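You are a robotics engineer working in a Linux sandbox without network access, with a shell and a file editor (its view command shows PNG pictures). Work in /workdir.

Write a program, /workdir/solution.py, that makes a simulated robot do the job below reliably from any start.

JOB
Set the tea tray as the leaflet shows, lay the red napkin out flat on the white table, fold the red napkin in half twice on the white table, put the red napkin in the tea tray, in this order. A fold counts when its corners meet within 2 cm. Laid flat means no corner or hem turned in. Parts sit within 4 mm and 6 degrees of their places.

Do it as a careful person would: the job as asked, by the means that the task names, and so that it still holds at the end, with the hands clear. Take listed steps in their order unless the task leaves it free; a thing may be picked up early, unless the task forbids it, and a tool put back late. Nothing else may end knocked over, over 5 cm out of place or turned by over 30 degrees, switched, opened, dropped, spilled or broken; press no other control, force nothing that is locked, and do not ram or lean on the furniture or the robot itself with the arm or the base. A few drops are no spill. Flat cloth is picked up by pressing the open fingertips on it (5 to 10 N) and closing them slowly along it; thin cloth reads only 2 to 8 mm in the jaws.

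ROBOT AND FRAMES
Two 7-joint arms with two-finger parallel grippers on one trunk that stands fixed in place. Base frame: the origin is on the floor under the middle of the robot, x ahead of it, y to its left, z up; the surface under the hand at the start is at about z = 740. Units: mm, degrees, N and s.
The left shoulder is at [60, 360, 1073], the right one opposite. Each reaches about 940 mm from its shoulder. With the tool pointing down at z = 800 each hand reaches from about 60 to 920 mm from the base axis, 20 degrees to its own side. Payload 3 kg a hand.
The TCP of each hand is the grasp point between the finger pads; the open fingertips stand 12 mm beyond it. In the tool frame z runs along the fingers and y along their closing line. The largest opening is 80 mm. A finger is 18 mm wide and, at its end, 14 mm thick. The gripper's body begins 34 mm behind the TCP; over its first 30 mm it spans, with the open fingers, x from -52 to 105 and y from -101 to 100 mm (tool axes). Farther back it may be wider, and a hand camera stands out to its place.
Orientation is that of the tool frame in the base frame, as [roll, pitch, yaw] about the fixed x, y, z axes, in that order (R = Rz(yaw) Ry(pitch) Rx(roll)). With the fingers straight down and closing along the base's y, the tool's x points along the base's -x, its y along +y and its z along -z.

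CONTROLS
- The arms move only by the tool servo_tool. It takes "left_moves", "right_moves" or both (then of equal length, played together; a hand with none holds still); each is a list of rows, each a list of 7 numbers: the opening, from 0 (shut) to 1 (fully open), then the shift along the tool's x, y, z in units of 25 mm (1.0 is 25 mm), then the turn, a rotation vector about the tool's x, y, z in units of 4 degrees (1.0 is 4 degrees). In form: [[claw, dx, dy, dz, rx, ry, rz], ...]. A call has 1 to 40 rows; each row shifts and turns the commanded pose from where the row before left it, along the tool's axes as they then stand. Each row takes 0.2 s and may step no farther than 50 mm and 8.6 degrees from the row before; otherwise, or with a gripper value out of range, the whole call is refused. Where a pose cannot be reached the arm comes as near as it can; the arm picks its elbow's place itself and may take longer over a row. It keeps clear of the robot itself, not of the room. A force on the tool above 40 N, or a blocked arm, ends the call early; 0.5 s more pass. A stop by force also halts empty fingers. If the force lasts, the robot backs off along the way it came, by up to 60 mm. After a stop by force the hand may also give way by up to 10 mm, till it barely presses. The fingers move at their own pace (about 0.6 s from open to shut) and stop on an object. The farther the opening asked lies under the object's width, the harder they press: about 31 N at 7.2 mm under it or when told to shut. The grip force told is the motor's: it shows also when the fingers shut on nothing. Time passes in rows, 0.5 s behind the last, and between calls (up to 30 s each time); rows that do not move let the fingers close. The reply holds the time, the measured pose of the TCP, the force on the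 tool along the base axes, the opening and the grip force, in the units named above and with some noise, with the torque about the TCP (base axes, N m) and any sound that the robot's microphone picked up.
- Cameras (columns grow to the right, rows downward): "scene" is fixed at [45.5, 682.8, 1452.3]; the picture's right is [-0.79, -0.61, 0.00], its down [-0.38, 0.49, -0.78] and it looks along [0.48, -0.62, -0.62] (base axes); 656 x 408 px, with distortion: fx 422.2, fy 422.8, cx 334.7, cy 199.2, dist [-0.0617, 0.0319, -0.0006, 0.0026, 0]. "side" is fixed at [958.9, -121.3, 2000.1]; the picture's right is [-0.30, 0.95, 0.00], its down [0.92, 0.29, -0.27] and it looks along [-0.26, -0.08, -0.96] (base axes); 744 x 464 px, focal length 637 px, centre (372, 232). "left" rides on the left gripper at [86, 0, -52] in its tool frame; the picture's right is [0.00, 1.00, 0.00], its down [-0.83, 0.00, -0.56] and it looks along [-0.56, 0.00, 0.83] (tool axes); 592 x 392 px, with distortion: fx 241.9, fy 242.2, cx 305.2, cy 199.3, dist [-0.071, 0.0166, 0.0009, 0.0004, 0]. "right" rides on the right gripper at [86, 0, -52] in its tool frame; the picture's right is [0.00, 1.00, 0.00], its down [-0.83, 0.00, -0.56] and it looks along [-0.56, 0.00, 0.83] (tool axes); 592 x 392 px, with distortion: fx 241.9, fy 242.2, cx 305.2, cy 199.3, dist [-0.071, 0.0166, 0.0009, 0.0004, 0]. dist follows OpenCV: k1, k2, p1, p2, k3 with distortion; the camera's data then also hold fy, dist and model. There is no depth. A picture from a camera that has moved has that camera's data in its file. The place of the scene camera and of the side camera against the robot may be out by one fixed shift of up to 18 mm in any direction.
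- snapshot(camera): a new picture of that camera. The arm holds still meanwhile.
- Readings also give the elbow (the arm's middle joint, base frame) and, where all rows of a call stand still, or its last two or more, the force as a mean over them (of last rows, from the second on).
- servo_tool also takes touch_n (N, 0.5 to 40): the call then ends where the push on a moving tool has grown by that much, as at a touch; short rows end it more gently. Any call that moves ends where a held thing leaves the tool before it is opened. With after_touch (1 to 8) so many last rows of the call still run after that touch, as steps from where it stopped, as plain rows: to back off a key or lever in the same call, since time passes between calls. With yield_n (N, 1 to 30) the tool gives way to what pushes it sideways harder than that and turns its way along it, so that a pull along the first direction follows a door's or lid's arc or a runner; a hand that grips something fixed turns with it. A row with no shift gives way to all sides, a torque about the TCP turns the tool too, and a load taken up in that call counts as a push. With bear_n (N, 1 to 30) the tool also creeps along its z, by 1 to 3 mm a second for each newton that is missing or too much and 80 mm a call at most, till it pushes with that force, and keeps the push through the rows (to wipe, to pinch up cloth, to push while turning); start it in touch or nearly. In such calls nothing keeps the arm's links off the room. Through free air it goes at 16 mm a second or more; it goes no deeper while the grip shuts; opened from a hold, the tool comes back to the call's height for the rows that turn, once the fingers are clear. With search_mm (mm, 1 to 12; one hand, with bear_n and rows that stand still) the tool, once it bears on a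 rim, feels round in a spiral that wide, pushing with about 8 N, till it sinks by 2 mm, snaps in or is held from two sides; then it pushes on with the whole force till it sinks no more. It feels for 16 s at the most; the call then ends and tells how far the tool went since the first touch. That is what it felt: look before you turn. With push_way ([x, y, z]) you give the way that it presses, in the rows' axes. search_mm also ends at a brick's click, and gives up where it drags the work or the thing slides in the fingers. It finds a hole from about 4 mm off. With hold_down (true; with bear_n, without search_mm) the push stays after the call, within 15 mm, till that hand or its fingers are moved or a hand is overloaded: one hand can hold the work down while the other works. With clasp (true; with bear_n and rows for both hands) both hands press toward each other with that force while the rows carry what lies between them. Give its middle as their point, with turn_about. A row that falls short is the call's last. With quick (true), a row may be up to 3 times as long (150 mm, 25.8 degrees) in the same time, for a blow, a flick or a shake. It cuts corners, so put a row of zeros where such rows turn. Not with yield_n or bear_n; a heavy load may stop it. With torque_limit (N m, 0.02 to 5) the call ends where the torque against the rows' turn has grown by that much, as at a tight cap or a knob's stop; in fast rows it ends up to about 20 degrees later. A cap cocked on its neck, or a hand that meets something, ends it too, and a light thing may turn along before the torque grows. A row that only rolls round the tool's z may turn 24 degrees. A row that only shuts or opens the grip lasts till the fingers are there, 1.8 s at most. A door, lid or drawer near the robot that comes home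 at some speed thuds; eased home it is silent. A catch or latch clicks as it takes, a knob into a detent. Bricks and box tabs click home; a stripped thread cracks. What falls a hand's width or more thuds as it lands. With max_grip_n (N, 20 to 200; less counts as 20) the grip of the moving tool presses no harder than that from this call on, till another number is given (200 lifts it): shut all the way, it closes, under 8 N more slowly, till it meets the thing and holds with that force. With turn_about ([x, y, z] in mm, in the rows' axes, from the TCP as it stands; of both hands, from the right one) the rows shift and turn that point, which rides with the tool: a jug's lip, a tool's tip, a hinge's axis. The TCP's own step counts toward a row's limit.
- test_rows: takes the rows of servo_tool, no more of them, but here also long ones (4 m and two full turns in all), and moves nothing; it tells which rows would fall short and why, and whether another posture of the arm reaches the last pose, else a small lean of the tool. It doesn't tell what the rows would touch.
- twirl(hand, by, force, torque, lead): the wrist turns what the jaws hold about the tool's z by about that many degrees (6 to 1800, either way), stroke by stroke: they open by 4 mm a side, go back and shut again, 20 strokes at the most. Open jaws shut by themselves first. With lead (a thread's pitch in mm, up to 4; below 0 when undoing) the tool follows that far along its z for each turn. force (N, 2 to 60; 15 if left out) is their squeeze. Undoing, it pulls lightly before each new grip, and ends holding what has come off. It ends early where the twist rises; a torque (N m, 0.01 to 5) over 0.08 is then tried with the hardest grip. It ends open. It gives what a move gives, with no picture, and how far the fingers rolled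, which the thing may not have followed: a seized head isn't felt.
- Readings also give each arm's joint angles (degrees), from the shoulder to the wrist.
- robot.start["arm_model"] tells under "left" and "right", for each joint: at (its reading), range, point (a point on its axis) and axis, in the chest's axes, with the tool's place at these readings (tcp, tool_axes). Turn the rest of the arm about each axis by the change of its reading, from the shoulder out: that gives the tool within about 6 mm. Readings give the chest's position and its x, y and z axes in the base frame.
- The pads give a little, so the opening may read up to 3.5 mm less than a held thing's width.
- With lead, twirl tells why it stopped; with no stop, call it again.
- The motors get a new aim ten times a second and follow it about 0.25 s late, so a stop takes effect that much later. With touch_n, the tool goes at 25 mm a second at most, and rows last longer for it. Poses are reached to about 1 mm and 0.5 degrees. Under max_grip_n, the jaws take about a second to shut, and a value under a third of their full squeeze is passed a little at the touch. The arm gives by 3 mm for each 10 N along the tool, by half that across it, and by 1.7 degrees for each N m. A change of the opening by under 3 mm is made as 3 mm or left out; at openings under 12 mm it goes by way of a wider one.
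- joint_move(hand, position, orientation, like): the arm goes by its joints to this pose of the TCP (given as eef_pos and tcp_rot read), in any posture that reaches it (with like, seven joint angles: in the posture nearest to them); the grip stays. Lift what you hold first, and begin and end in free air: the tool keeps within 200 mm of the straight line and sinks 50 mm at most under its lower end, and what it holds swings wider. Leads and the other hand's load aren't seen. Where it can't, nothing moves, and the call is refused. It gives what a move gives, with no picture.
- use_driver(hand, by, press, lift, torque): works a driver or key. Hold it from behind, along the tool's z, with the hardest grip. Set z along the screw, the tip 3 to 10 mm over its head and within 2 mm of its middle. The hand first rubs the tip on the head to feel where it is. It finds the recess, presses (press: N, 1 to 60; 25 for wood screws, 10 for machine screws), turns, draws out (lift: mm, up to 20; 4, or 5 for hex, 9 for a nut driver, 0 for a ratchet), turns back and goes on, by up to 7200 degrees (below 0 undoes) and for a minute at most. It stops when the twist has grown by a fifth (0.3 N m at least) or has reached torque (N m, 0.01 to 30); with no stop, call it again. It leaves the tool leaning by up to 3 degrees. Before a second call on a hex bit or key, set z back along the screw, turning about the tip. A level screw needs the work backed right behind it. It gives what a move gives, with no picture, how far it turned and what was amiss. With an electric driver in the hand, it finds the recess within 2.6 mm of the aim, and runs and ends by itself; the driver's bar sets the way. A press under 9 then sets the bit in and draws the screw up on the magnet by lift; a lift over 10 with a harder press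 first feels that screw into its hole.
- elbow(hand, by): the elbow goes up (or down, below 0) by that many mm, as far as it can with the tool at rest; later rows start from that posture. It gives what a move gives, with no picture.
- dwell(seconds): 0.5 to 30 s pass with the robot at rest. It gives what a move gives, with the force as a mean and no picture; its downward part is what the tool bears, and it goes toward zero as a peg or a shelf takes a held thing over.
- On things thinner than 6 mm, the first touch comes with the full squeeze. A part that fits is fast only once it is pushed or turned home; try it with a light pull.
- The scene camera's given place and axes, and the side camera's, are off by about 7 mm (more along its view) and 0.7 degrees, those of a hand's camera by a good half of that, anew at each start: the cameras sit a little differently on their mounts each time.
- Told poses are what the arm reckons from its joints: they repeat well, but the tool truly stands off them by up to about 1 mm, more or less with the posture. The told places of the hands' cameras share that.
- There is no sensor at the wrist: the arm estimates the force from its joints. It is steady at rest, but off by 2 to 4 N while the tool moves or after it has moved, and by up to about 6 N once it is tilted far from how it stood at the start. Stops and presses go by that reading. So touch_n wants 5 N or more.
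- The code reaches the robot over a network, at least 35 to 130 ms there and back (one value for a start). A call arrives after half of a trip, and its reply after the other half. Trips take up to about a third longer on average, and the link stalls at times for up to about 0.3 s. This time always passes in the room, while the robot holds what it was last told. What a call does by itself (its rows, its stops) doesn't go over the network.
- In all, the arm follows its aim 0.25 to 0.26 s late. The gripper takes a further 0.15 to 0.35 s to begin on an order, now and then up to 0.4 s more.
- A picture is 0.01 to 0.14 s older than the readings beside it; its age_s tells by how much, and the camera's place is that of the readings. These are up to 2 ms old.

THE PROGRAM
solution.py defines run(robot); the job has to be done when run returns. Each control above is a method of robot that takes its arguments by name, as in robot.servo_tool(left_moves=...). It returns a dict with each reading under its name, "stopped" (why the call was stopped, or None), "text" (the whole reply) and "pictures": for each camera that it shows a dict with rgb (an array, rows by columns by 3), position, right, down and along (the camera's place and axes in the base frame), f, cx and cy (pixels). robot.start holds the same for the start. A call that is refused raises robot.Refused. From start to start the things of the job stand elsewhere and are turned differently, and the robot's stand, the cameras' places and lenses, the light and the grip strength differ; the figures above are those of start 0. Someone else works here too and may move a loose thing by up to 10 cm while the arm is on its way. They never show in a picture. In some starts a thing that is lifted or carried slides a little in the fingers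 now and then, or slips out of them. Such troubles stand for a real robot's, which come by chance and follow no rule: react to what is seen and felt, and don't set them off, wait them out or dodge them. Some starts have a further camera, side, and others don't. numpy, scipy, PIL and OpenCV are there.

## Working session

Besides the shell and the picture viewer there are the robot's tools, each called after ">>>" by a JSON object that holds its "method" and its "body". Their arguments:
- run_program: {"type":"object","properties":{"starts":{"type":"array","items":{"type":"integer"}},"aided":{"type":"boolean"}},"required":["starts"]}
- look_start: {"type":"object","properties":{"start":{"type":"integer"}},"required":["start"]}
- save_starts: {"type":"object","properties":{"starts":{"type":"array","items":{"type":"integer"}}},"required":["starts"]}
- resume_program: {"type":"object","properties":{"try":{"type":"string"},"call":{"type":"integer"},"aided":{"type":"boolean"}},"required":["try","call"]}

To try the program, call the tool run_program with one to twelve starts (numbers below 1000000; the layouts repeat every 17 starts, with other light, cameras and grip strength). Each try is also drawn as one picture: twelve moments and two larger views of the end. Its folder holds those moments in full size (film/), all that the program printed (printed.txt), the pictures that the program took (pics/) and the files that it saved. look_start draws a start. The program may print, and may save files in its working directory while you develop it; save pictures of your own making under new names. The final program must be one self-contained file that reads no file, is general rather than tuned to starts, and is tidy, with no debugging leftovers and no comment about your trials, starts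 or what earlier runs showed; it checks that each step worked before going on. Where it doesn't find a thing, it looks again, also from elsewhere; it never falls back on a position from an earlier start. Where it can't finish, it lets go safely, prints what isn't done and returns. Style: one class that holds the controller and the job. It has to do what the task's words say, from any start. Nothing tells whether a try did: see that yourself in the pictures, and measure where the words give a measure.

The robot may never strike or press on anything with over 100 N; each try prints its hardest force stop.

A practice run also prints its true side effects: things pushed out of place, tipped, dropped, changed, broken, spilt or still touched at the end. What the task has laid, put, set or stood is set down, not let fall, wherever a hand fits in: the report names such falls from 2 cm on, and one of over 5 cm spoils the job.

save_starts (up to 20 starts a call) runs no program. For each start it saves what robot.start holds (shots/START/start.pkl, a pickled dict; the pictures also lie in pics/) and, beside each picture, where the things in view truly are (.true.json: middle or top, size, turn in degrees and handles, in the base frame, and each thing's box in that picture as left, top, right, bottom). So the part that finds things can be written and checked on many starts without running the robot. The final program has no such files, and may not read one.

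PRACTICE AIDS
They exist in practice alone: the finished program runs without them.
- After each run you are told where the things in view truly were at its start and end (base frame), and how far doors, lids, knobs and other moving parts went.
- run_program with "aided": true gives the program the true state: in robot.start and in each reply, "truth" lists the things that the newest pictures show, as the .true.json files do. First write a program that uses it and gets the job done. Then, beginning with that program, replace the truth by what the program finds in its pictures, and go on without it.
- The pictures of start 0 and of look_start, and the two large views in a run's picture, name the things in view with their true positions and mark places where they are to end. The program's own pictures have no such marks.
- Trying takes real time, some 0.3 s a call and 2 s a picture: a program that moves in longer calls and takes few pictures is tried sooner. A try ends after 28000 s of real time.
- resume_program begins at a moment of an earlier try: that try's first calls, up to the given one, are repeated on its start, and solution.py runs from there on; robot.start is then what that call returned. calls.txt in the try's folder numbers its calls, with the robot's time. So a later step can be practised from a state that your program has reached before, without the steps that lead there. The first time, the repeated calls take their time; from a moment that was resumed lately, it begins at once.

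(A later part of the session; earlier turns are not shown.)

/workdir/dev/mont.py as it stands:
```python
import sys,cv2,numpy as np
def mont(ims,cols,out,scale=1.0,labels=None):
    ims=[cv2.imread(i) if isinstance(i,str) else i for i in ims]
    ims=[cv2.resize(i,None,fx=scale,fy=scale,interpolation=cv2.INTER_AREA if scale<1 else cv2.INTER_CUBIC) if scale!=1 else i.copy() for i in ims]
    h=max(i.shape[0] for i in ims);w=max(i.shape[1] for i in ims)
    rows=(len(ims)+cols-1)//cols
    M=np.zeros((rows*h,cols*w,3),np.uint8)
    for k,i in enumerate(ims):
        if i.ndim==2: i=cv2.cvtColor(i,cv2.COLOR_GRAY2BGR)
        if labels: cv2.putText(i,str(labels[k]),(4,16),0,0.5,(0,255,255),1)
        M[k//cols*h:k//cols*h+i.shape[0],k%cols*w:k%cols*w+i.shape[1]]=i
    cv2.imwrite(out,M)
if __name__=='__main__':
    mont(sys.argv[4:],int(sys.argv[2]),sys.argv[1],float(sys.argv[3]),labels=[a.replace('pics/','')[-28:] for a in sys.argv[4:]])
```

```bash
cd /workdir; cat > dev/base.py <<'E'
import numpy as np, cv2, time, pickle
from scipy.spatial.transform import Rotation as Rot

def pose_R(rpy): return Rot.from_euler('xyz',rpy,degrees=True).as_matrix()
DOWN=pose_R([180,0,180])
def Rz(a): return Rot.from_euler('z',a,degrees=True).as_matrix()
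def Ry(a): return Rot.from_euler('y',a,degrees=True).as_matrix()
def Rx(a): return Rot.from_euler('x',a,degrees=True).as_matrix()
def tool(yaw=0,tilt=0,roll=0): return Rz(yaw)@DOWN@Ry(tilt)@Rx(roll)

class Base:
    def __init__(s,robot):
        s.r=robot; s.last=robot.start; s.grip={h:min(1,robot.start[h+'_opening']/79.9) for h in('left','right')}
        s.log=[]
    def pos(s,h): return np.array(s.last[h+'_eef_pos'],float)
    def R(s,h): return pose_R(s.last[h+'_tcp_rot'])
    def rows(s,h,way,counts):
        p,R,g=s.pos(h),s.R(h),s.grip[h]; out=[]
        for (P,Q,G),n in zip(way,counts):
            P=p if P is None else np.array(P,float); Q=R if Q is None else Q; G=g if G is None else G
            rv=Rot.from_matrix(R.T@Q).as_rotvec(); d=(P-p)/n; g0=g
            for i in range(n):
                out.append([float(g0+(G-g0)*(i+1)/n)]+list(map(float,R.T@d/25))+list(map(float,np.degrees(rv)/n/4)))
                R=R@Rot.from_rotvec(rv/n).as_matrix()
            p,g=P,G
        return out
    def counts(s,h,way,step,turn=8):
        p,R=s.pos(h),s.R(h); out=[]
        for P,Q,G in way:
            P=p if P is None else np.array(P,float); Q=R if Q is None else Q
            out.append(int(max(1,np.ceil(np.linalg.norm(P-p)/step),np.ceil(np.degrees(Rot.from_matrix(R.T@Q).magnitude())/turn))))
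            p,R=P,Q
        return out
    def path(s,ways,step=40,n=None,**kw):
        if n is None: n=np.max([s.counts(h,w,step) for h,w in ways.items()],0)
        rows={h:s.rows(h,w,n) for h,w in ways.items()}
        N=sum(n)
        for i in range(0,N,40):
            t=time.time()
            s.last=s.r.servo_tool(**{h+'_moves':r[i:i+40] for h,r in rows.items()},**kw)
            for h,r in rows.items(): s.grip[h]=r[i:i+40][-1][0]
            for h in rows: print(f"[{s.last['clock']:.1f}] {h} n={len(rows[h][i:i+40])} pos {s.last[h+'_eef_pos']} rot {s.last[h+'_tcp_rot']} F {s.last[h+'_contact_force']} open {s.last[h+'_opening']} gf {s.last[h+'_finger_force']} stop {s.last['stopped']} real {time.time()-t:.1f} pics {list(s.last.get('pictures') or [])}")
            if s.last['stopped']: break
        return s.last
    def go(s,h,P=None,Q=None,G=None,**kw): return s.path({h:[(P,Q,G)]},**kw)
    def snap(s,c,tag=''):
        t=time.time()
        r=s.r.snapshot(camera=c)
        print('snap',c,tag,f'real {time.time()-t:.1f}',list(r.keys()) if not s.log else '')
        s.log.append((c,tag,r)); pickle.dump(s.log,open('log.pkl','wb'))
        return r
    def truth(s,r=None):
        T={}
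        t=(r or s.last)['truth']
        for x in t: T[x['name']+('_top' if 'top' in x else '')]=x
        return T
E
cat > dev/e1.py <<'E'
def run(robot):
    b=Base(robot)
    print(type(robot.start['truth']), robot.start['truth'])
    T=b.truth(robot.start)
    tray=np.array(T['tea tray']['centre']); nap=np.array(T['red napkin']['centre'])
    lf=np.array(T['leaflet']['centre']) if 'leaflet' in T else tray+[265,0,123]
    b.go('right',[lf[0]-170,lf[1]+100,960],tool(0,0))
    print(b.last['text'])
    b.snap('right','a')
    b.go('right',[lf[0]-130,lf[1]+100,930],tool(0,-25))
    b.snap('right','b')
    b.go('right',[lf[0]-130,lf[1]-100,930],tool(0,-25))
    b.snap('right','c')
    b.go('right',[lf[0]-160,lf[1]-100,850],tool(0,-25))
    b.snap('right','d')
    b.go('right',[lf[0]-160,lf[1]+100,850],tool(0,-25))
    b.snap('right','e')
    b.go('right',[tray[0]-50,tray[1]-140,900],tool(0,20))
    b.snap('right','rings')
    for k in ['tea infuser','sugar pot','milk jug','sugar pot lid','tea glass']:
        c=np.array(T[k]['centre'])
        b.go('right',[c[0]-10,c[1],870],tool(0,0))
        b.snap('right',k)
    b.go('right',[500,-300,1000],tool(0,0))
    b.go('left',[nap[0]-80,nap[1],900],tool(0,20))
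    b.snap('left','nap')
    b.go('left',[nap[0]-150,nap[1],800],tool(0,0))
    b.snap('left','nap2')
E
cat dev/base.py dev/e1.py > solution.py
```

```text
(no output)
```

>>> {"method": "run_program", "body": {"starts": [6], "aided": true}}

```text
start 6: the program ran to its end; ended at 28 s after 27 calls; force stops 0; side effects: none; picture: runs/002_start6/film.png
truly, at the start (base frame, mm): tea glass middle [416.0, 10.0, 784.0], turned 124.0 degrees; tea infuser middle [437.0, -465.0, 776.0], turned 53.0 degrees; sugar pot middle [417.0, -356.0, 768.0], turned 29.0 degrees; sugar pot lid middle [424.0, -104.0, 756.0], turned 105.0 degrees; milk jug middle [437.0, -193.0, 774.0], turned 101.0 degrees; red napkin middle [546.0, 214.0, 744.0], its own corners [[584.0, 180.0, 741.0], [671.0, 381.0, 741.0], [512.0, 185.0, 741.0], [416.0, 53.0, 741.0]], 70% lying open; white table top [675.0, -117.0, 740.0], turned 90.0 degrees; tea tray top [625.0, -162.0, 747.0], turned -90.0 degrees; tea tray middle [625.0, -210.0, 750.0], turned -90.0 degrees; leaflet middle [891.0, -250.0, 873.0], turned -87.0 degrees
truly, at the end (base frame, mm): tea glass middle [416.0, 10.0, 784.0], turned 124.0 degrees; tea infuser middle [437.0, -465.0, 776.0], turned 53.0 degrees; sugar pot middle [417.0, -356.0, 768.0], turned 29.0 degrees; sugar pot lid middle [424.0, -104.0, 756.0], turned 105.0 degrees; milk jug middle [437.0, -193.0, 774.0], turned 101.0 degrees; red napkin middle [546.0, 214.0, 744.0], its own corners [[584.0, 180.0, 741.0], [671.0, 381.0, 741.0], [512.0, 185.0, 741.0], [416.0, 53.0, 741.0]], 70% lying open; white table top [675.0, -117.0, 740.0], turned 90.0 degrees; tea tray top [625.0, -162.0, 747.0], turned -90.0 degrees; tea tray middle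 [625.0, -210.0, 750.0], turned -90.0 degrees; pizza box lid flap middle [558.0, 540.0, 741.0], turned to 0.0 degrees (shut 90.0, open 0.0); leaflet middle [891.0, -250.0, 873.0], turned -87.0 degrees
truly, parts that move: pizza box lid flap turns from 90 (shut) to 0 (open) degrees: 0 at the start, 0 to 0 on the way, 0 at the end
-0.4, -1.5, -0.6]
right_wrist_torque: [-0.07, -0.03, 0.05]
right_opening: 80.0
right_finger_force: 0.0
right_joint angles: [10.2, 31.8, 8.9, 90.2, -5.6, 58.4, 20.7]
right_elbow: [290.2, -306.1, 1298.9]
right joints allow a turn about the tool's z of: [110.0, -250.0]
chest position: [0.2, 0.0, 1073.0]
chest axes: [[1.0, 0.0, 0.0], [0.0, 1.0, 0.0], [0.0, 0.0, 1.0]]
snap right a real 1.2 ['stopped', 'text', 'taken', 'truth', 'pictures']
[5.1] right n=4 pos [760.0, -149.2, 929.1] rot [-180.0, 24.7, 179.9] F [-0.4, -1.2, -0.8] open 80.0 gf 0.0 stop None real 2.6 pics []
snap right b real 1.6 
[7.0] right n=6 pos [761.5, -349.4, 930.3] rot [179.8, 25.2, -179.9] F [-0.6, -0.1, -0.9] open 80.0 gf 0.0 stop None real 2.7 pics []
snap right c real 1.1 
[8.4] right n=3 pos [731.2, -350.4, 849.0] rot [179.9, 25.2, -180.0] F [1.0, -0.7, -0.4] open 80.0 gf 0.1 stop None real 1.7 pics []
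snap right d real 1.1 
[11.1] right n=6 pos [731.3, -151.1, 849.2] rot [-179.7, 24.8, -179.9] F [0.8, -0.3, -0.8] open 80.0 gf 0.0 stop None real 3.4 pics []
snap right e real 1.5 
[14.0] right n=7 pos [575.3, -348.3, 900.5] rot [179.9, -20.0, 179.8] F [0.5, -0.4, 0.3] open 80.0 gf 0.1 stop None real 3.2 pics []
snap right rings real 1.1 
[15.7] right n=5 pos [425.7, -464.4, 870.1] rot [179.9, 0.2, -179.9] F [0.4, -0.3, -1.0] open 80.0 gf 0.1 stop None real 2.0 pics []
snap right tea infuser real 1.1 
[17.0] right n=3 pos [407.3, -356.6, 869.0] rot [-179.8, 0.1, 179.9] F [-0.2, -1.0, -1.0] open 80.0 gf 0.1 stop None real 1.6 pics []
snap right sugar pot real 1.6 
[19.6] right n=5 pos [427.1, -194.0, 870.0] rot [179.9, -0.1, 179.9] F [-0.2, -1.8, -1.5] open 80.0 gf 0.0 stop None real 2.5 pics []
snap right milk jug real 1.2 
[20.9] right n=3 pos [413.4, -103.5, 871.1] rot [-180.0, -0.2, 179.9] F [0.4, -1.6, -0.5] open 80.0 gf 0.1 stop None real 1.7 pics []
snap right sugar pot lid real 1.3 
[22.3] right n=3 pos [405.6, 9.7, 869.3] rot [-179.9, -0.2, 179.9] F [-0.5, -1.0, -0.4] open 80.0 gf 0.0 stop None real 1.7 pics []
snap right tea glass real 1.7 
[24.8] right n=9 pos [502.1, -300.5, 999.4] rot [179.7, 0.1, -179.7] F [-0.6, 0.2, -1.4] open 80.0 gf 0.0 stop None real 3.1 pics []
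[26.4] left n=5 pos [465.4, 213.9, 899.7] rot [-179.9, -20.0, 179.7] F [-1.2, 0.0, -1.1] open 80.0 gf 0.0 stop None real 2.4 pics []
snap left nap real 1.2 
[27.9] left n=4 pos [396.1, 214.2, 800.0] rot [-179.9, 0.0, -179.5] F [-1.6, 0.4, -1.0] open 80.0 gf 0.0 stop None real 1.5 pics []
snap left nap2 real 1.5
```

```bash
cd /workdir; ls runs/002_start6 runs/002_start6/pics runs/002_start6/film; head -c 2500 runs/002_start6/printed.txt | tail -c 1400; cat runs/002_start6/calls.txt | head -8 | cut -c1-200
```

```text
runs/002_start6:
calls.txt
film
film.png
log.pkl
pics
printed.txt
solution.py

runs/002_start6/film:
00_0s.png
01_5s.png
02_5s.png
03_11s.png
04_11s.png
05_17s.png
06_17s.png
07_22s.png
08_22s.png
09_28s.png
10_28s.png
11_28s.png

runs/002_start6/pics:
000_left.json
000_left.png
000_right.json
000_right.png
000_scene.json
000_scene.png
000_side.json
000_side.png
002_right.json
002_right.png
005_right.json
005_right.png
007_right.json
007_right.png
009_right.json
009_right.png
012_right.json
012_right.png
014_right.json
014_right.png
016_right.json
016_right.png
019_right.json
019_right.png
021_right.json
021_right.png
023_right.json
023_right.png
026_right.json
026_right.png
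029_left.json
029_left.png
032_left.json
032_left.png
yaw': 90.0}, {'name': 'tea tray', 'top': [625.0, -162.0, 747.0], 'size': [256.0, 254.0], 'yaw': -90.0}, {'name': 'tea tray', 'centre': [625.0, -210.0, 750.0], 'size': [370.0, 270.0, 20.0], 'yaw': -90.0, 'tilt': 0, 'foot_top_z': [740.0, 760.0]}, {'name': 'leaflet', 'centre': [891.0, -250.0, 873.0], 'size': [420.0, 193.0, 265.0], 'yaw': -87.0, 'tilt': 0, 'foot_top_z': [740.0, 1005.0]}]
[2.8] right n=7 pos [721.7, -151.6, 960.6] rot [-179.9, 0.1, -179.9] F [-0.4, -1.5, -0.6] open 80.0 gf 0.0 stop None real 3.5 pics []
clock: 2.8
left_eef_pos: [513.6, 165.9, 1048.0]
left_tcp_rot: [180.0, 0.0, 180.0]
left_contact_force: [-0.8, 0.9, -1.0]
left_wrist_torque: [0.02, -0.2, 0.16]
left_opening: 80.0
left_finger_force: 0.0
left_joint angles: [17.8, -7.8, 5.2, 131.1, 0.8, 56.6, 22.5]
left_elbow: [95.0, 341.2, 1397.0]
right_eef_pos: [721.7, -151.6, 960.6]
right_tcp_rot: [-179.9, 0.1, -179.9]
right_contact_force: [-0.4, -1.5, -0.6]
right_wrist_torque: [-0.07, -0.03, 0.05]
right_opening: 80.0
right_finger_force: 0.0
right_joint angles: [10.2, 31.8, 8.9, 90.2, -5.6, 58.4, 20.7]
right_elbow: [290.2, -306.1, 1298.9]
right joints allow a turn about the tool's z of: [110.0, -250.0]
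chest position: [0.2, 0.0, 1073.0]
chest axes: [[1.0, 0.0, 0.0], [0.0, 1.0, 0.0], [0.0, 0.0, 1.0]]
snap right a real 1.2 ['stopped', 'text', 'taken', 'truth', 'pictures']
[5.1] right n=4 pos [760.0, -149.2, 929.1] rot [-1 2.8 s servo_tool
2 2.9 s snapshot
3 5.1 s servo_tool
4 5.2 s snapshot
5 7.0 s servo_tool
6 7.1 s snapshot
7 8.4 s servo_tool
8 8.5 s snapshot
```

```bash
cd /workdir; cat > dev/vw.py <<'E'
import sys,cv2,glob
sys.path.insert(0,'/workdir/dev')
from mont import mont
# vw run cols scale ids...
run=glob.glob(f'/workdir/runs/{int(sys.argv[1]):03d}_*')[0]
ims=[];lab=[]
for a in sys.argv[4:]:
    rot=a.endswith('r') and a[:-1].isdigit()
    k=a[:-1] if rot else a
    f=sorted(glob.glob(f'{run}/pics/{int(k):03d}_*.png'))[0] if k.isdigit() else f'{run}/{k}'
    im=cv2.imread(f)
    ims.append(cv2.rotate(im,cv2.ROTATE_180) if rot else im); lab.append(a)
mont(ims,int(sys.argv[2]),'/workdir/v/a.png',float(sys.argv[3]),lab)
E
python3 dev/vw.py 2 2 1.6 5r 7r 9r 12r; cp v/a.png v/b.png;  python3 dev/vw.py 2 3 1.1 14 16 19 21 23 26 29 32
```

```text
(no output)
```

View /workdir/v/b.png

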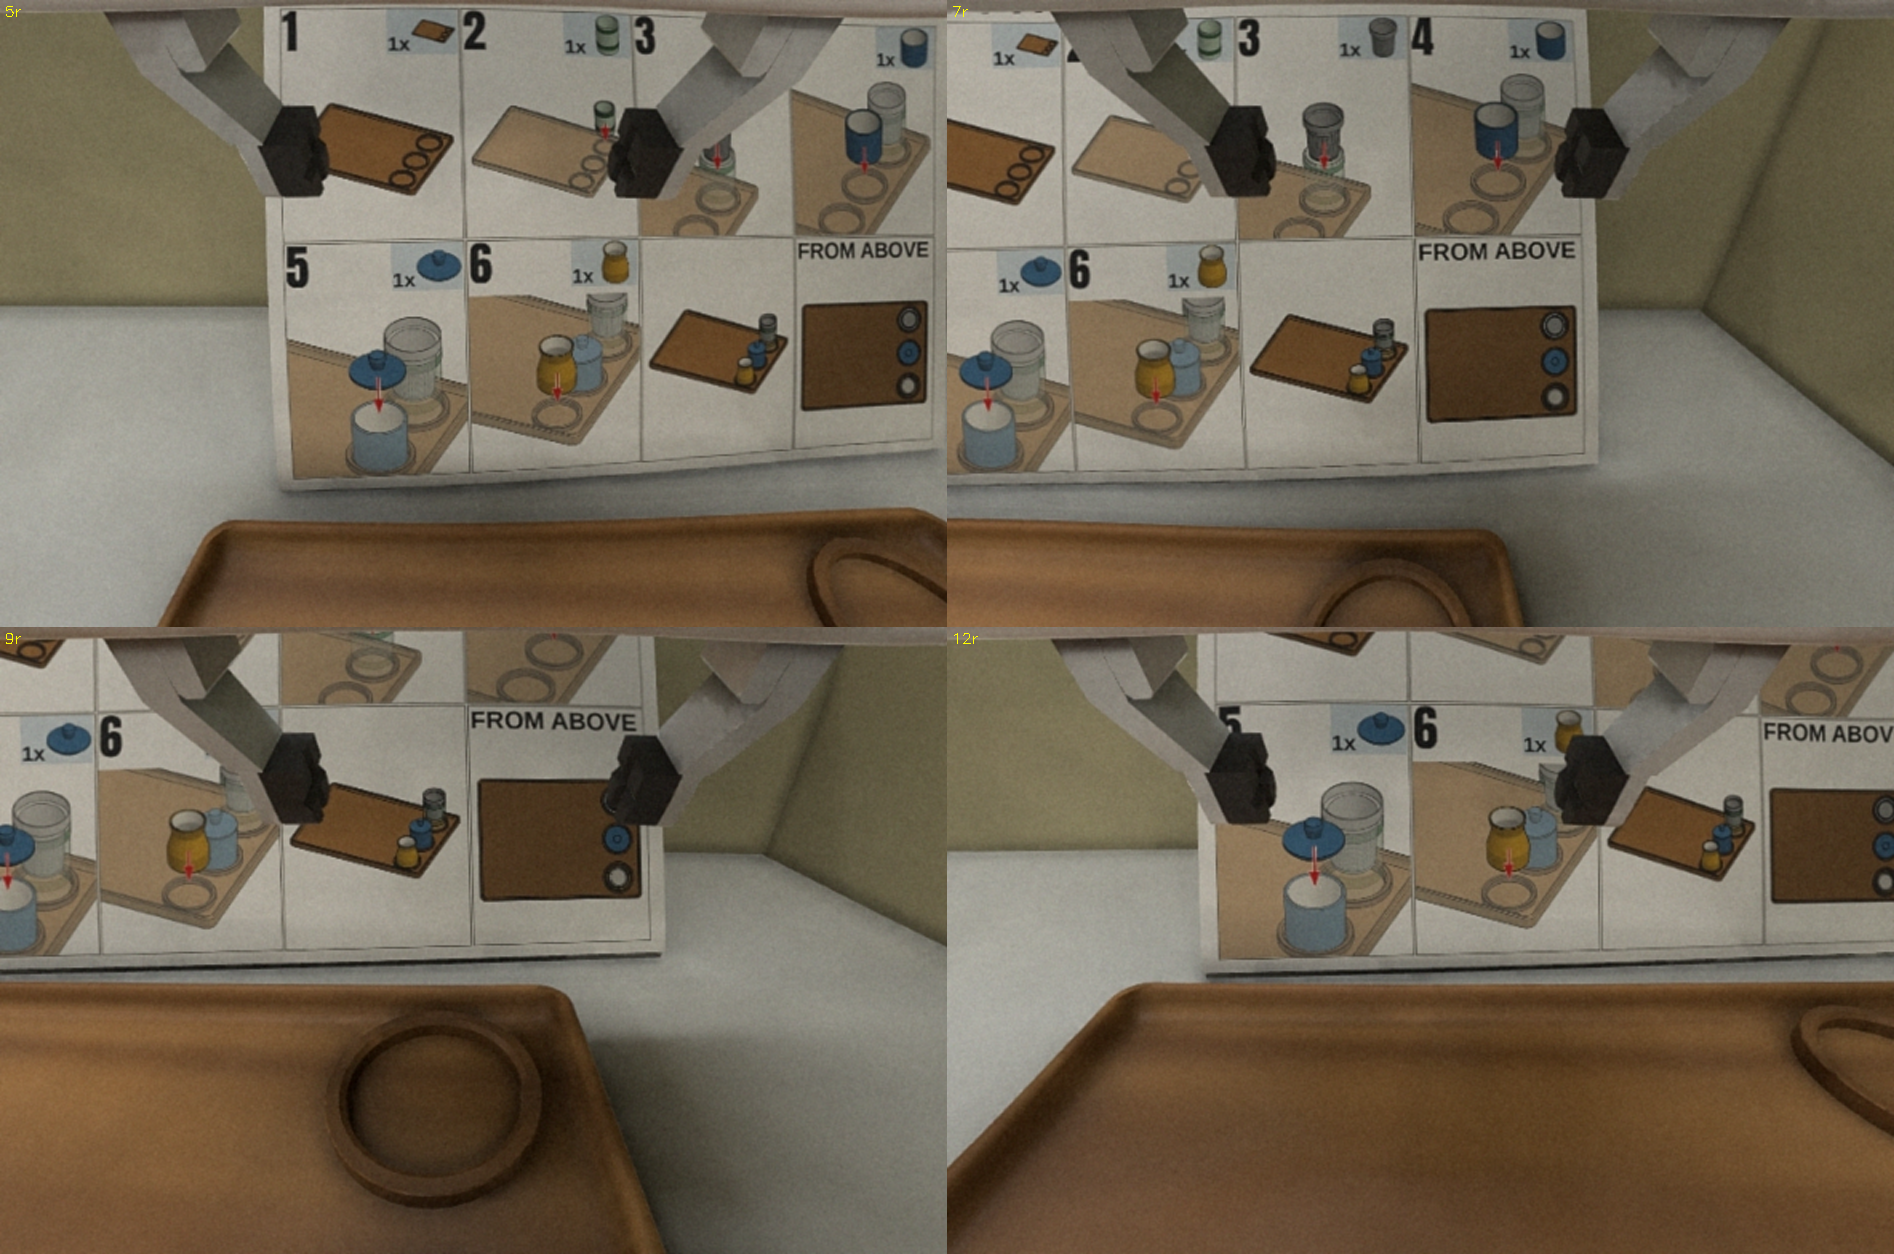

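View /workdir/v/a.png

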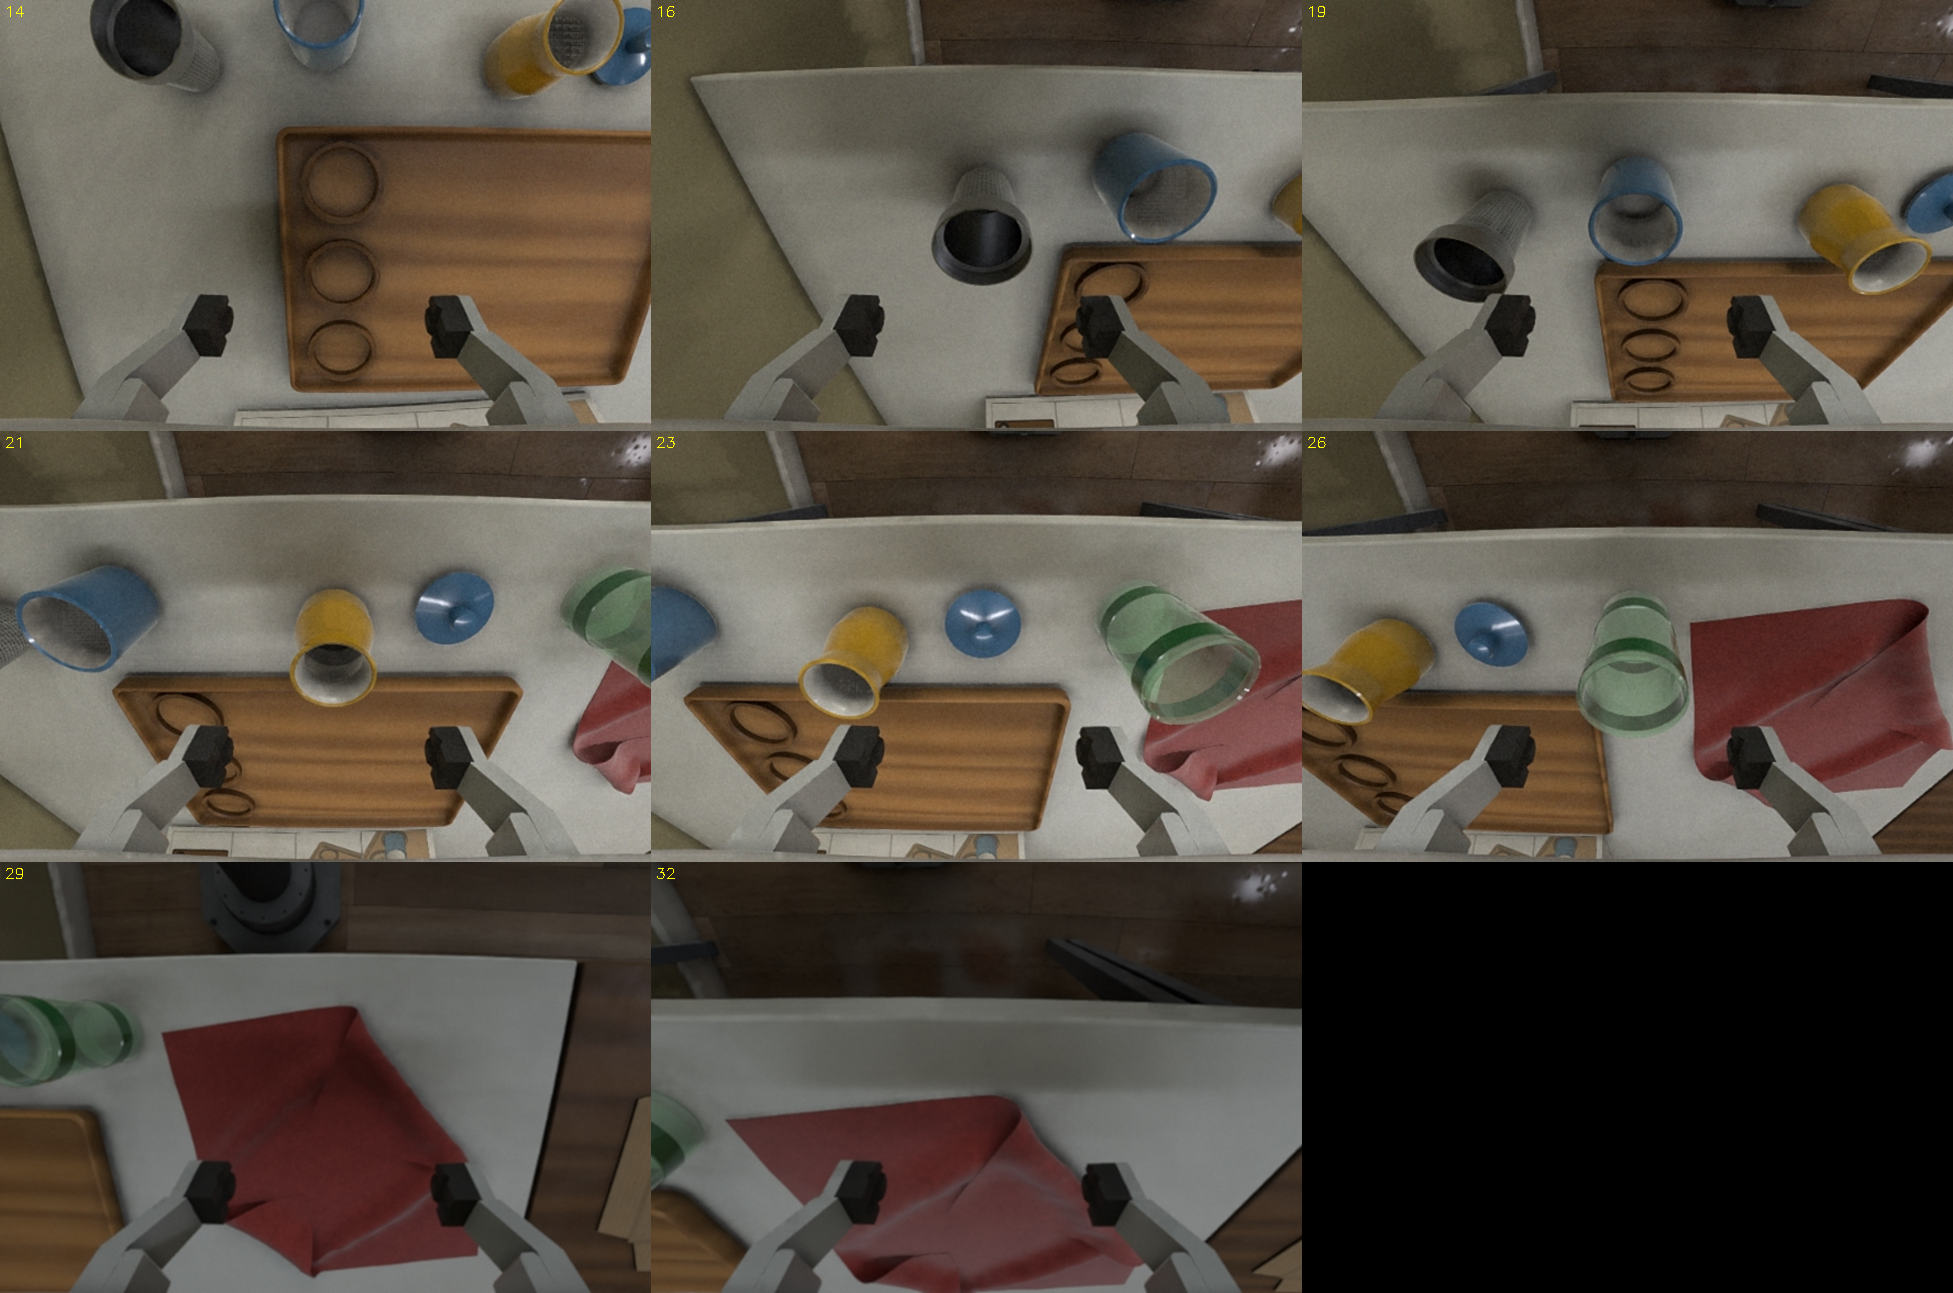

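```bash
cd /workdir; python3 - <<'E'
import cv2,numpy as np,sys
sys.path.insert(0,'dev')
from mont import mont
p='runs/002_start6/pics/'
def g(f,b,s):
    im=cv2.imread(f)[b[1]:b[3],b[0]:b[2]].astype(float)
    im=(255*(im/im.max())**0.7).astype(np.uint8)
    return cv2.resize(im,None,fx=s,fy=s,interpolation=cv2.INTER_CUBIC)
mont([g(p+'029_left.png',(130,110,460,392),2.6),g(p+'032_left.png',(50,180,470,392),2.2),g(p+'026_right.png',(330,130,592,360),3),g('shots/16/pics/000_scene.png',(90,200,360,300),3.4)],2,'v/a.png')
E
```

```text
(no output)
```

View /workdir/v/a.png

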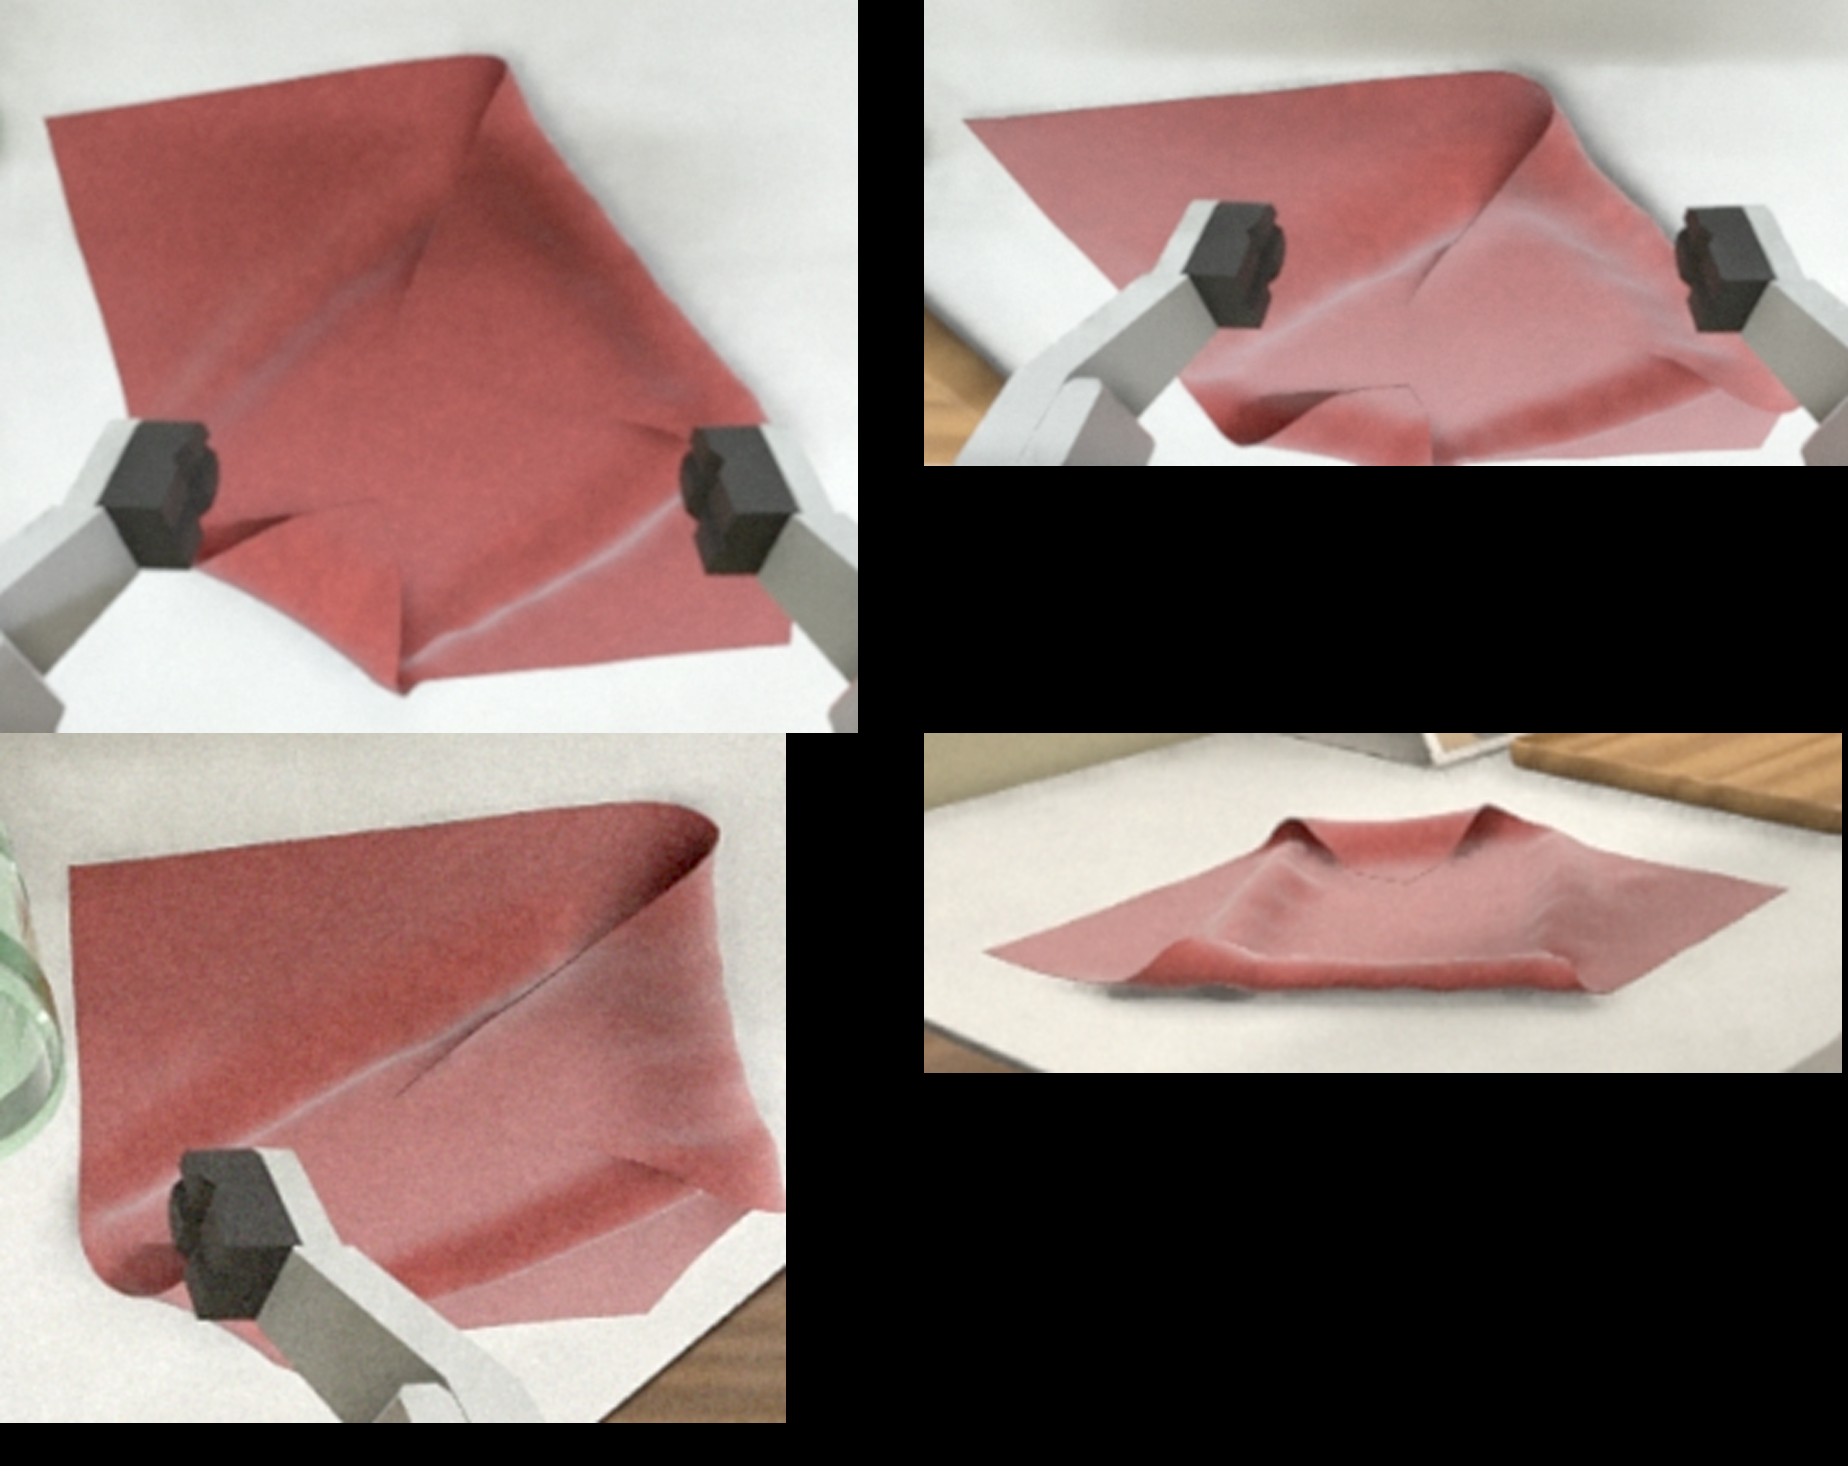

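```bash
cd /workdir; cat >> dev/base.py <<'E'
    def nap(s,r=None,tag=''):
        n=s.truth(r).get('red napkin')
        if n: print('NAP',tag,n['own_corners'],'open',n['lies_open'],'top',n['top_z'],{k:v for k,v in n.items() if k not in('own_corners','lies_open','top_z','name','corners','box')})
        return n
    def pinch(s,h,xy,yaw,w=40,N=7,rows=8,tilt=0,z=740):
        Q=tool(yaw,tilt)
        s.path({h:[([xy[0],xy[1],z+70],Q,w/80),([xy[0],xy[1],z+22],Q,w/80)]})
        s.go(h,[xy[0],xy[1],z],Q,step=3,touch_n=5)
        s.path({h:[(None,None,None),(None,None,0),(None,None,0)]},n=[3,rows,3],bear_n=N)
def unit(v): v=np.array(v,float); return v/np.linalg.norm(v)
def ang(v): return np.degrees(np.arctan2(v[1],v[0]))
def wrap(a,m=180): return (a+m/2)%m-m/2
E
cat > dev/e2.py <<'E'
def run(robot):
    b=Base(robot)
    n=b.nap(robot.start); C=np.array(n['own_corners'])[:,:2]
    mid=(C[1]+C[3])/2; a=unit(C[1]-C[3]); p=np.array([a[1],-a[0]])
    out=unit(-p+0.25*a)
    g=C[2]+out*30
    b.go('right',[mid[0]-60,mid[1]-330,900],tool(70,-15))
    b.pinch('left',g,wrap(ang(out)),w=40)
    print(b.last['text'])
    b.nap(b.snap('left')); b.snap('right')
    b.go('left',[*(g+out*15),800],step=15)
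    b.nap(b.snap('left')); b.snap('right')
    b.go('left',[*(g+out*90),850],step=15)
    b.nap(b.snap('left')); b.snap('right')
    b.go('left',[*(g+out*180),790],step=15)
    b.nap(b.snap('left')); b.snap('right')
    b.go('left',[*(g+out*200),760],step=15)
    b.path({'left':[(None,None,0.6),(None,None,0.6),([*(g+out*200),900],None,None)]},n=[2,3,5])
    b.nap(b.snap('side')); b.snap('right')
E
cat dev/base.py dev/e2.py > solution.py
```

```text
(no output)
```

>>> {"method": "run_program", "body": {"starts": [8], "aided": true}}

```text
start 8: the program ran to its end; ended at 26 s after 19 calls; force stops 0; side effects: none; picture: runs/003_start8/film.png
truly, at the start (base frame, mm): tea glass middle [434.0, -35.0, 784.0], turned 114.0 degrees; tea infuser middle [467.0, -451.0, 776.0], turned 146.0 degrees; sugar pot middle [435.0, -319.0, 768.0], turned 94.0 degrees; sugar pot lid middle [401.0, -123.0, 756.0], turned 77.0 degrees; milk jug middle [443.0, -208.0, 774.0], turned -90.0 degrees; red napkin middle [637.0, 171.0, 744.0], its own corners [[671.0, 133.0, 741.0], [777.0, 326.0, 741.0], [600.0, 146.0, 741.0], [492.0, 25.0, 741.0]], 70% lying open; white table top [675.0, -117.0, 740.0], turned 90.0 degrees; tea tray top [625.0, -162.0, 747.0], turned -90.0 degrees; tea tray middle [625.0, -210.0, 750.0], turned -90.0 degrees; leaflet middle [892.0, -188.0, 873.0], turned -89.0 degrees
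truly, at the end (base frame, mm): tea glass middle [434.0, -35.0, 784.0], turned 114.0 degrees; tea infuser middle [467.0, -451.0, 776.0], turned 146.0 degrees; sugar pot middle [435.0, -319.0, 768.0], turned 94.0 degrees; sugar pot lid middle [401.0, -123.0, 756.0], turned 77.0 degrees; milk jug middle [443.0, -208.0, 774.0], turned -90.0 degrees; red napkin middle [517.0, 303.0, 747.0], its own corners [[513.0, 252.0, 741.0], [697.0, 376.0, 741.0], [486.0, 311.0, 761.0], [408.0, 247.0, 741.0]], 54% lying open; white table top [675.0, -117.0, 740.0], turned 90.0 degrees; tea tray top [625.0, -162.0, 747.0], turned -90.0 degrees; tea tray middle [625.0, -210.0, 750.0], turned -90.0 degrees; pizza box lid flap middle [558.0, 540.0, 741.0], turned to 0.0 degrees (shut 90.0, open 0.0); leaflet middle [892.0, -188.0, 873.0], turned -89.0 degrees; pizza box lid middle [558.0, 662.0, 741.0], turned to 0.0 degrees (shut 90.0, open 0.0); pizza box left lid wing middle [675.0, 659.0, 741.0], turned to 0.0 degrees (shut 90.0, open 0.0)
truly, parts that move: pizza box lid flap turns from 90 (shut) to 0 (open) degrees: 0 at the start, 0 to 0 on the way, 0 at the end; pizza box lid turns from 90 (shut) to 0 (open) degrees: 0 at the start, 0 to 0 on the way, 0 at the end; pizza box right lid wing turns from 90 (shut) to 0 (open) degrees: 0 at the start, 0 to 0 on the way, 0 at the end; pizza box left lid wing turns from 90 (shut) to 0 (open) degrees: 0 at the start, 0 to 0 on the way, 0 at the end
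[584.5, 171.4, 754.0]
left_tcp_rot: [179.9, 0.1, 122.7]
left_contact_force: [-0.4, -2.7, 7.3]
left_mean force: [-0.44, -2.34, 7.05]
left_wrist_torque: [0.14, -0.09, 0.03]
left_opening: 3.3
left_finger_force: 6.2
left_joint angles: [9.9, 35.3, 8.6, 122.8, -12.9, 22.6, -28.5]
left_elbow: [302.8, 305.0, 1284.0]
right_eef_pos: [573.8, -155.2, 899.4]
right_tcp_rot: [179.9, 15.1, -110.1]
right_contact_force: [-0.1, -2.0, -0.6]
right_mean force: [-0.06, -1.92, -0.52]
right_wrist_torque: [0.15, 0.12, 0.08]
right_opening: 80.1
right_finger_force: 0.1
right_joint angles: [12.9, 13.2, 8.0, 132.7, 22.4, 26.1, -68.8]
right_elbow: [205.1, -314.9, 1362.1]
left joints allow a turn about the tool's z of: [210.0, -200.0]
chest position: [-0.1, 0.0, 1073.1]
chest axes: [[1.0, 0.0, 0.0001], [0.0, 1.0, 0.0001], [-0.0001, -0.0001, 1.0]]
snap left  real 2.3 ['stopped', 'text', 'taken', 'truth', 'pictures']
NAP  [[668.0, 130.0, 741.0], [772.0, 328.0, 741.0], [608.0, 151.0, 749.0], [491.0, 28.0, 741.0]] open 0.69 top 769.0 {'centre': [635.0, 169.0, 744.0]}
snap right  real 1.5 
[16.8] left n=4 pos [574.8, 183.8, 797.1] rot [-179.9, 0.1, 122.7] F [-1.1, -2.2, 0.3] open 2.7 gf 3.8 stop None real 6.2 pics []
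snap left  real 1.2 
NAP  [[651.0, 141.0, 741.0], [753.0, 333.0, 741.0], [598.0, 163.0, 793.0], [474.0, 56.0, 741.0]] open 0.64 top 799.0 {'centre': [620.0, 180.0, 752.0]}
snap right  real 1.3 
[19.0] left n=7 pos [536.7, 247.2, 850.8] rot [-180.0, 0.1, 122.7] F [1.1, -1.5, 1.0] open 2.7 gf 4.1 stop None real 6.3 pics []
snap left  real 1.2 
NAP  [[580.0, 201.0, 755.0], [696.0, 365.0, 741.0], [560.0, 227.0, 847.0], [417.0, 214.0, 741.0]] open 0.51 top 851.0 {'centre': [563.0, 243.0, 772.0]}
snap right  real 1.1 
[21.4] left n=8 pos [487.0, 322.9, 790.7] rot [-179.9, 0.1, 122.7] F [-0.3, -2.1, -0.7] open 2.7 gf 4.5 stop None real 6.7 pics []
snap left  real 1.8 
NAP  [[528.0, 242.0, 741.0], [702.0, 373.0, 741.0], [510.0, 302.0, 787.0], [411.0, 236.0, 741.0]] open 0.52 top 791.0 {'centre': [528.0, 292.0, 751.0]}
snap right  real 1.1 
[22.8] left n=3 pos [476.0, 340.0, 760.1] rot [-179.9, 0.1, 122.7] F [0.2, -1.5, 1.3] open 2.7 gf 3.6 stop None real 4.4 pics []
[25.8] left n=10 pos [476.8, 339.5, 899.2] rot [-179.9, 0.1, 122.7] F [0.9, -1.2, -0.3] open 47.7 gf 0.1 stop None real 7.9 pics []
snap side  real 1.4 
NAP  [[513.0, 252.0, 741.0], [697.0, 376.0, 741.0], [486.0, 311.0, 761.0], [408.0, 247.0, 741.0]] open 0.54 top 771.0 {'centre': [517.0, 303.0, 747.0]}
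snap right  real 1.0
```

```bash
cd /workdir; head -8 runs/003_start8/printed.txt; ls runs/003_start8/pics/*.png | xargs -n1 basename | tr '\n' ' '; cat > dev/all.py <<'E'
import sys,cv2,glob,os
sys.path.insert(0,'/workdir/dev')
from mont import mont
run=glob.glob(f'/workdir/runs/{int(sys.argv[1]):03d}_*')[0]
cols=int(sys.argv[2]); sc=float(sys.argv[3]); lo=int(sys.argv[4]) if len(sys.argv)>4 else 1; hi=int(sys.argv[5]) if len(sys.argv)>5 else 9999
cam=sys.argv[6] if len(sys.argv)>6 else ''
fs=[f for f in sorted(glob.glob(run+f'/pics/*{cam}.png'),key=lambda f:int(os.path.basename(f).split('_')[0])) if lo<=int(os.path.basename(f).split('_')[0])<=hi]
mont([cv2.resize(cv2.imread(f),(592,392)) for f in fs],cols,'/workdir/v/a.png',sc,[os.path.basename(f)[:-4] for f in fs])
print(len(fs))
E
python3 dev/all.py 3 4 0.8
```

```text
NAP  [[671.0, 133.0, 741.0], [777.0, 326.0, 741.0], [600.0, 146.0, 741.0], [492.0, 25.0, 741.0]] open 0.7 top 765.0 {'centre': [637.0, 171.0, 744.0]}
[2.4] right n=9 pos [573.9, -154.7, 899.5] rot [179.9, 15.1, -109.8] F [-0.4, -2.2, 0.0] open 80.1 gf 0.0 stop None real 2.4 pics []
[5.0] left n=10 pos [583.8, 171.1, 762.5] rot [179.9, 0.1, 122.5] F [0.4, -1.5, 0.6] open 39.6 gf 0.0 stop None real 4.0 pics []
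[6.6] left n=8 pos [584.4, 171.7, 754.2] rot [179.9, 0.1, 122.6] F [-0.6, -2.6, 1.8] open 39.6 gf 0.1 stop stopped in row 5 (left hand): the force on the tool changed by as much as was asked; the commanded pose now lies on the row's line, as far along as the tool got real 4.8 pics []
[15.2] left n=14 pos [584.5, 171.4, 754.0] rot [179.9, 0.1, 122.7] F [-0.4, -2.7, 7.3] open 3.3 gf 6.2 stop None real 25.1 pics []
clock: 15.2
left_eef_pos: [584.5, 171.4, 754.0]
left_tcp_rot: [179.9, 0.1, 122.7]
000_left.png 000_right.png 000_scene.png 000_side.png 007_left.png 008_right.png 010_left.png 011_right.png 013_left.png 014_right.png 017_left.png 018_right.png 021_side.png 022_right.png 10
```

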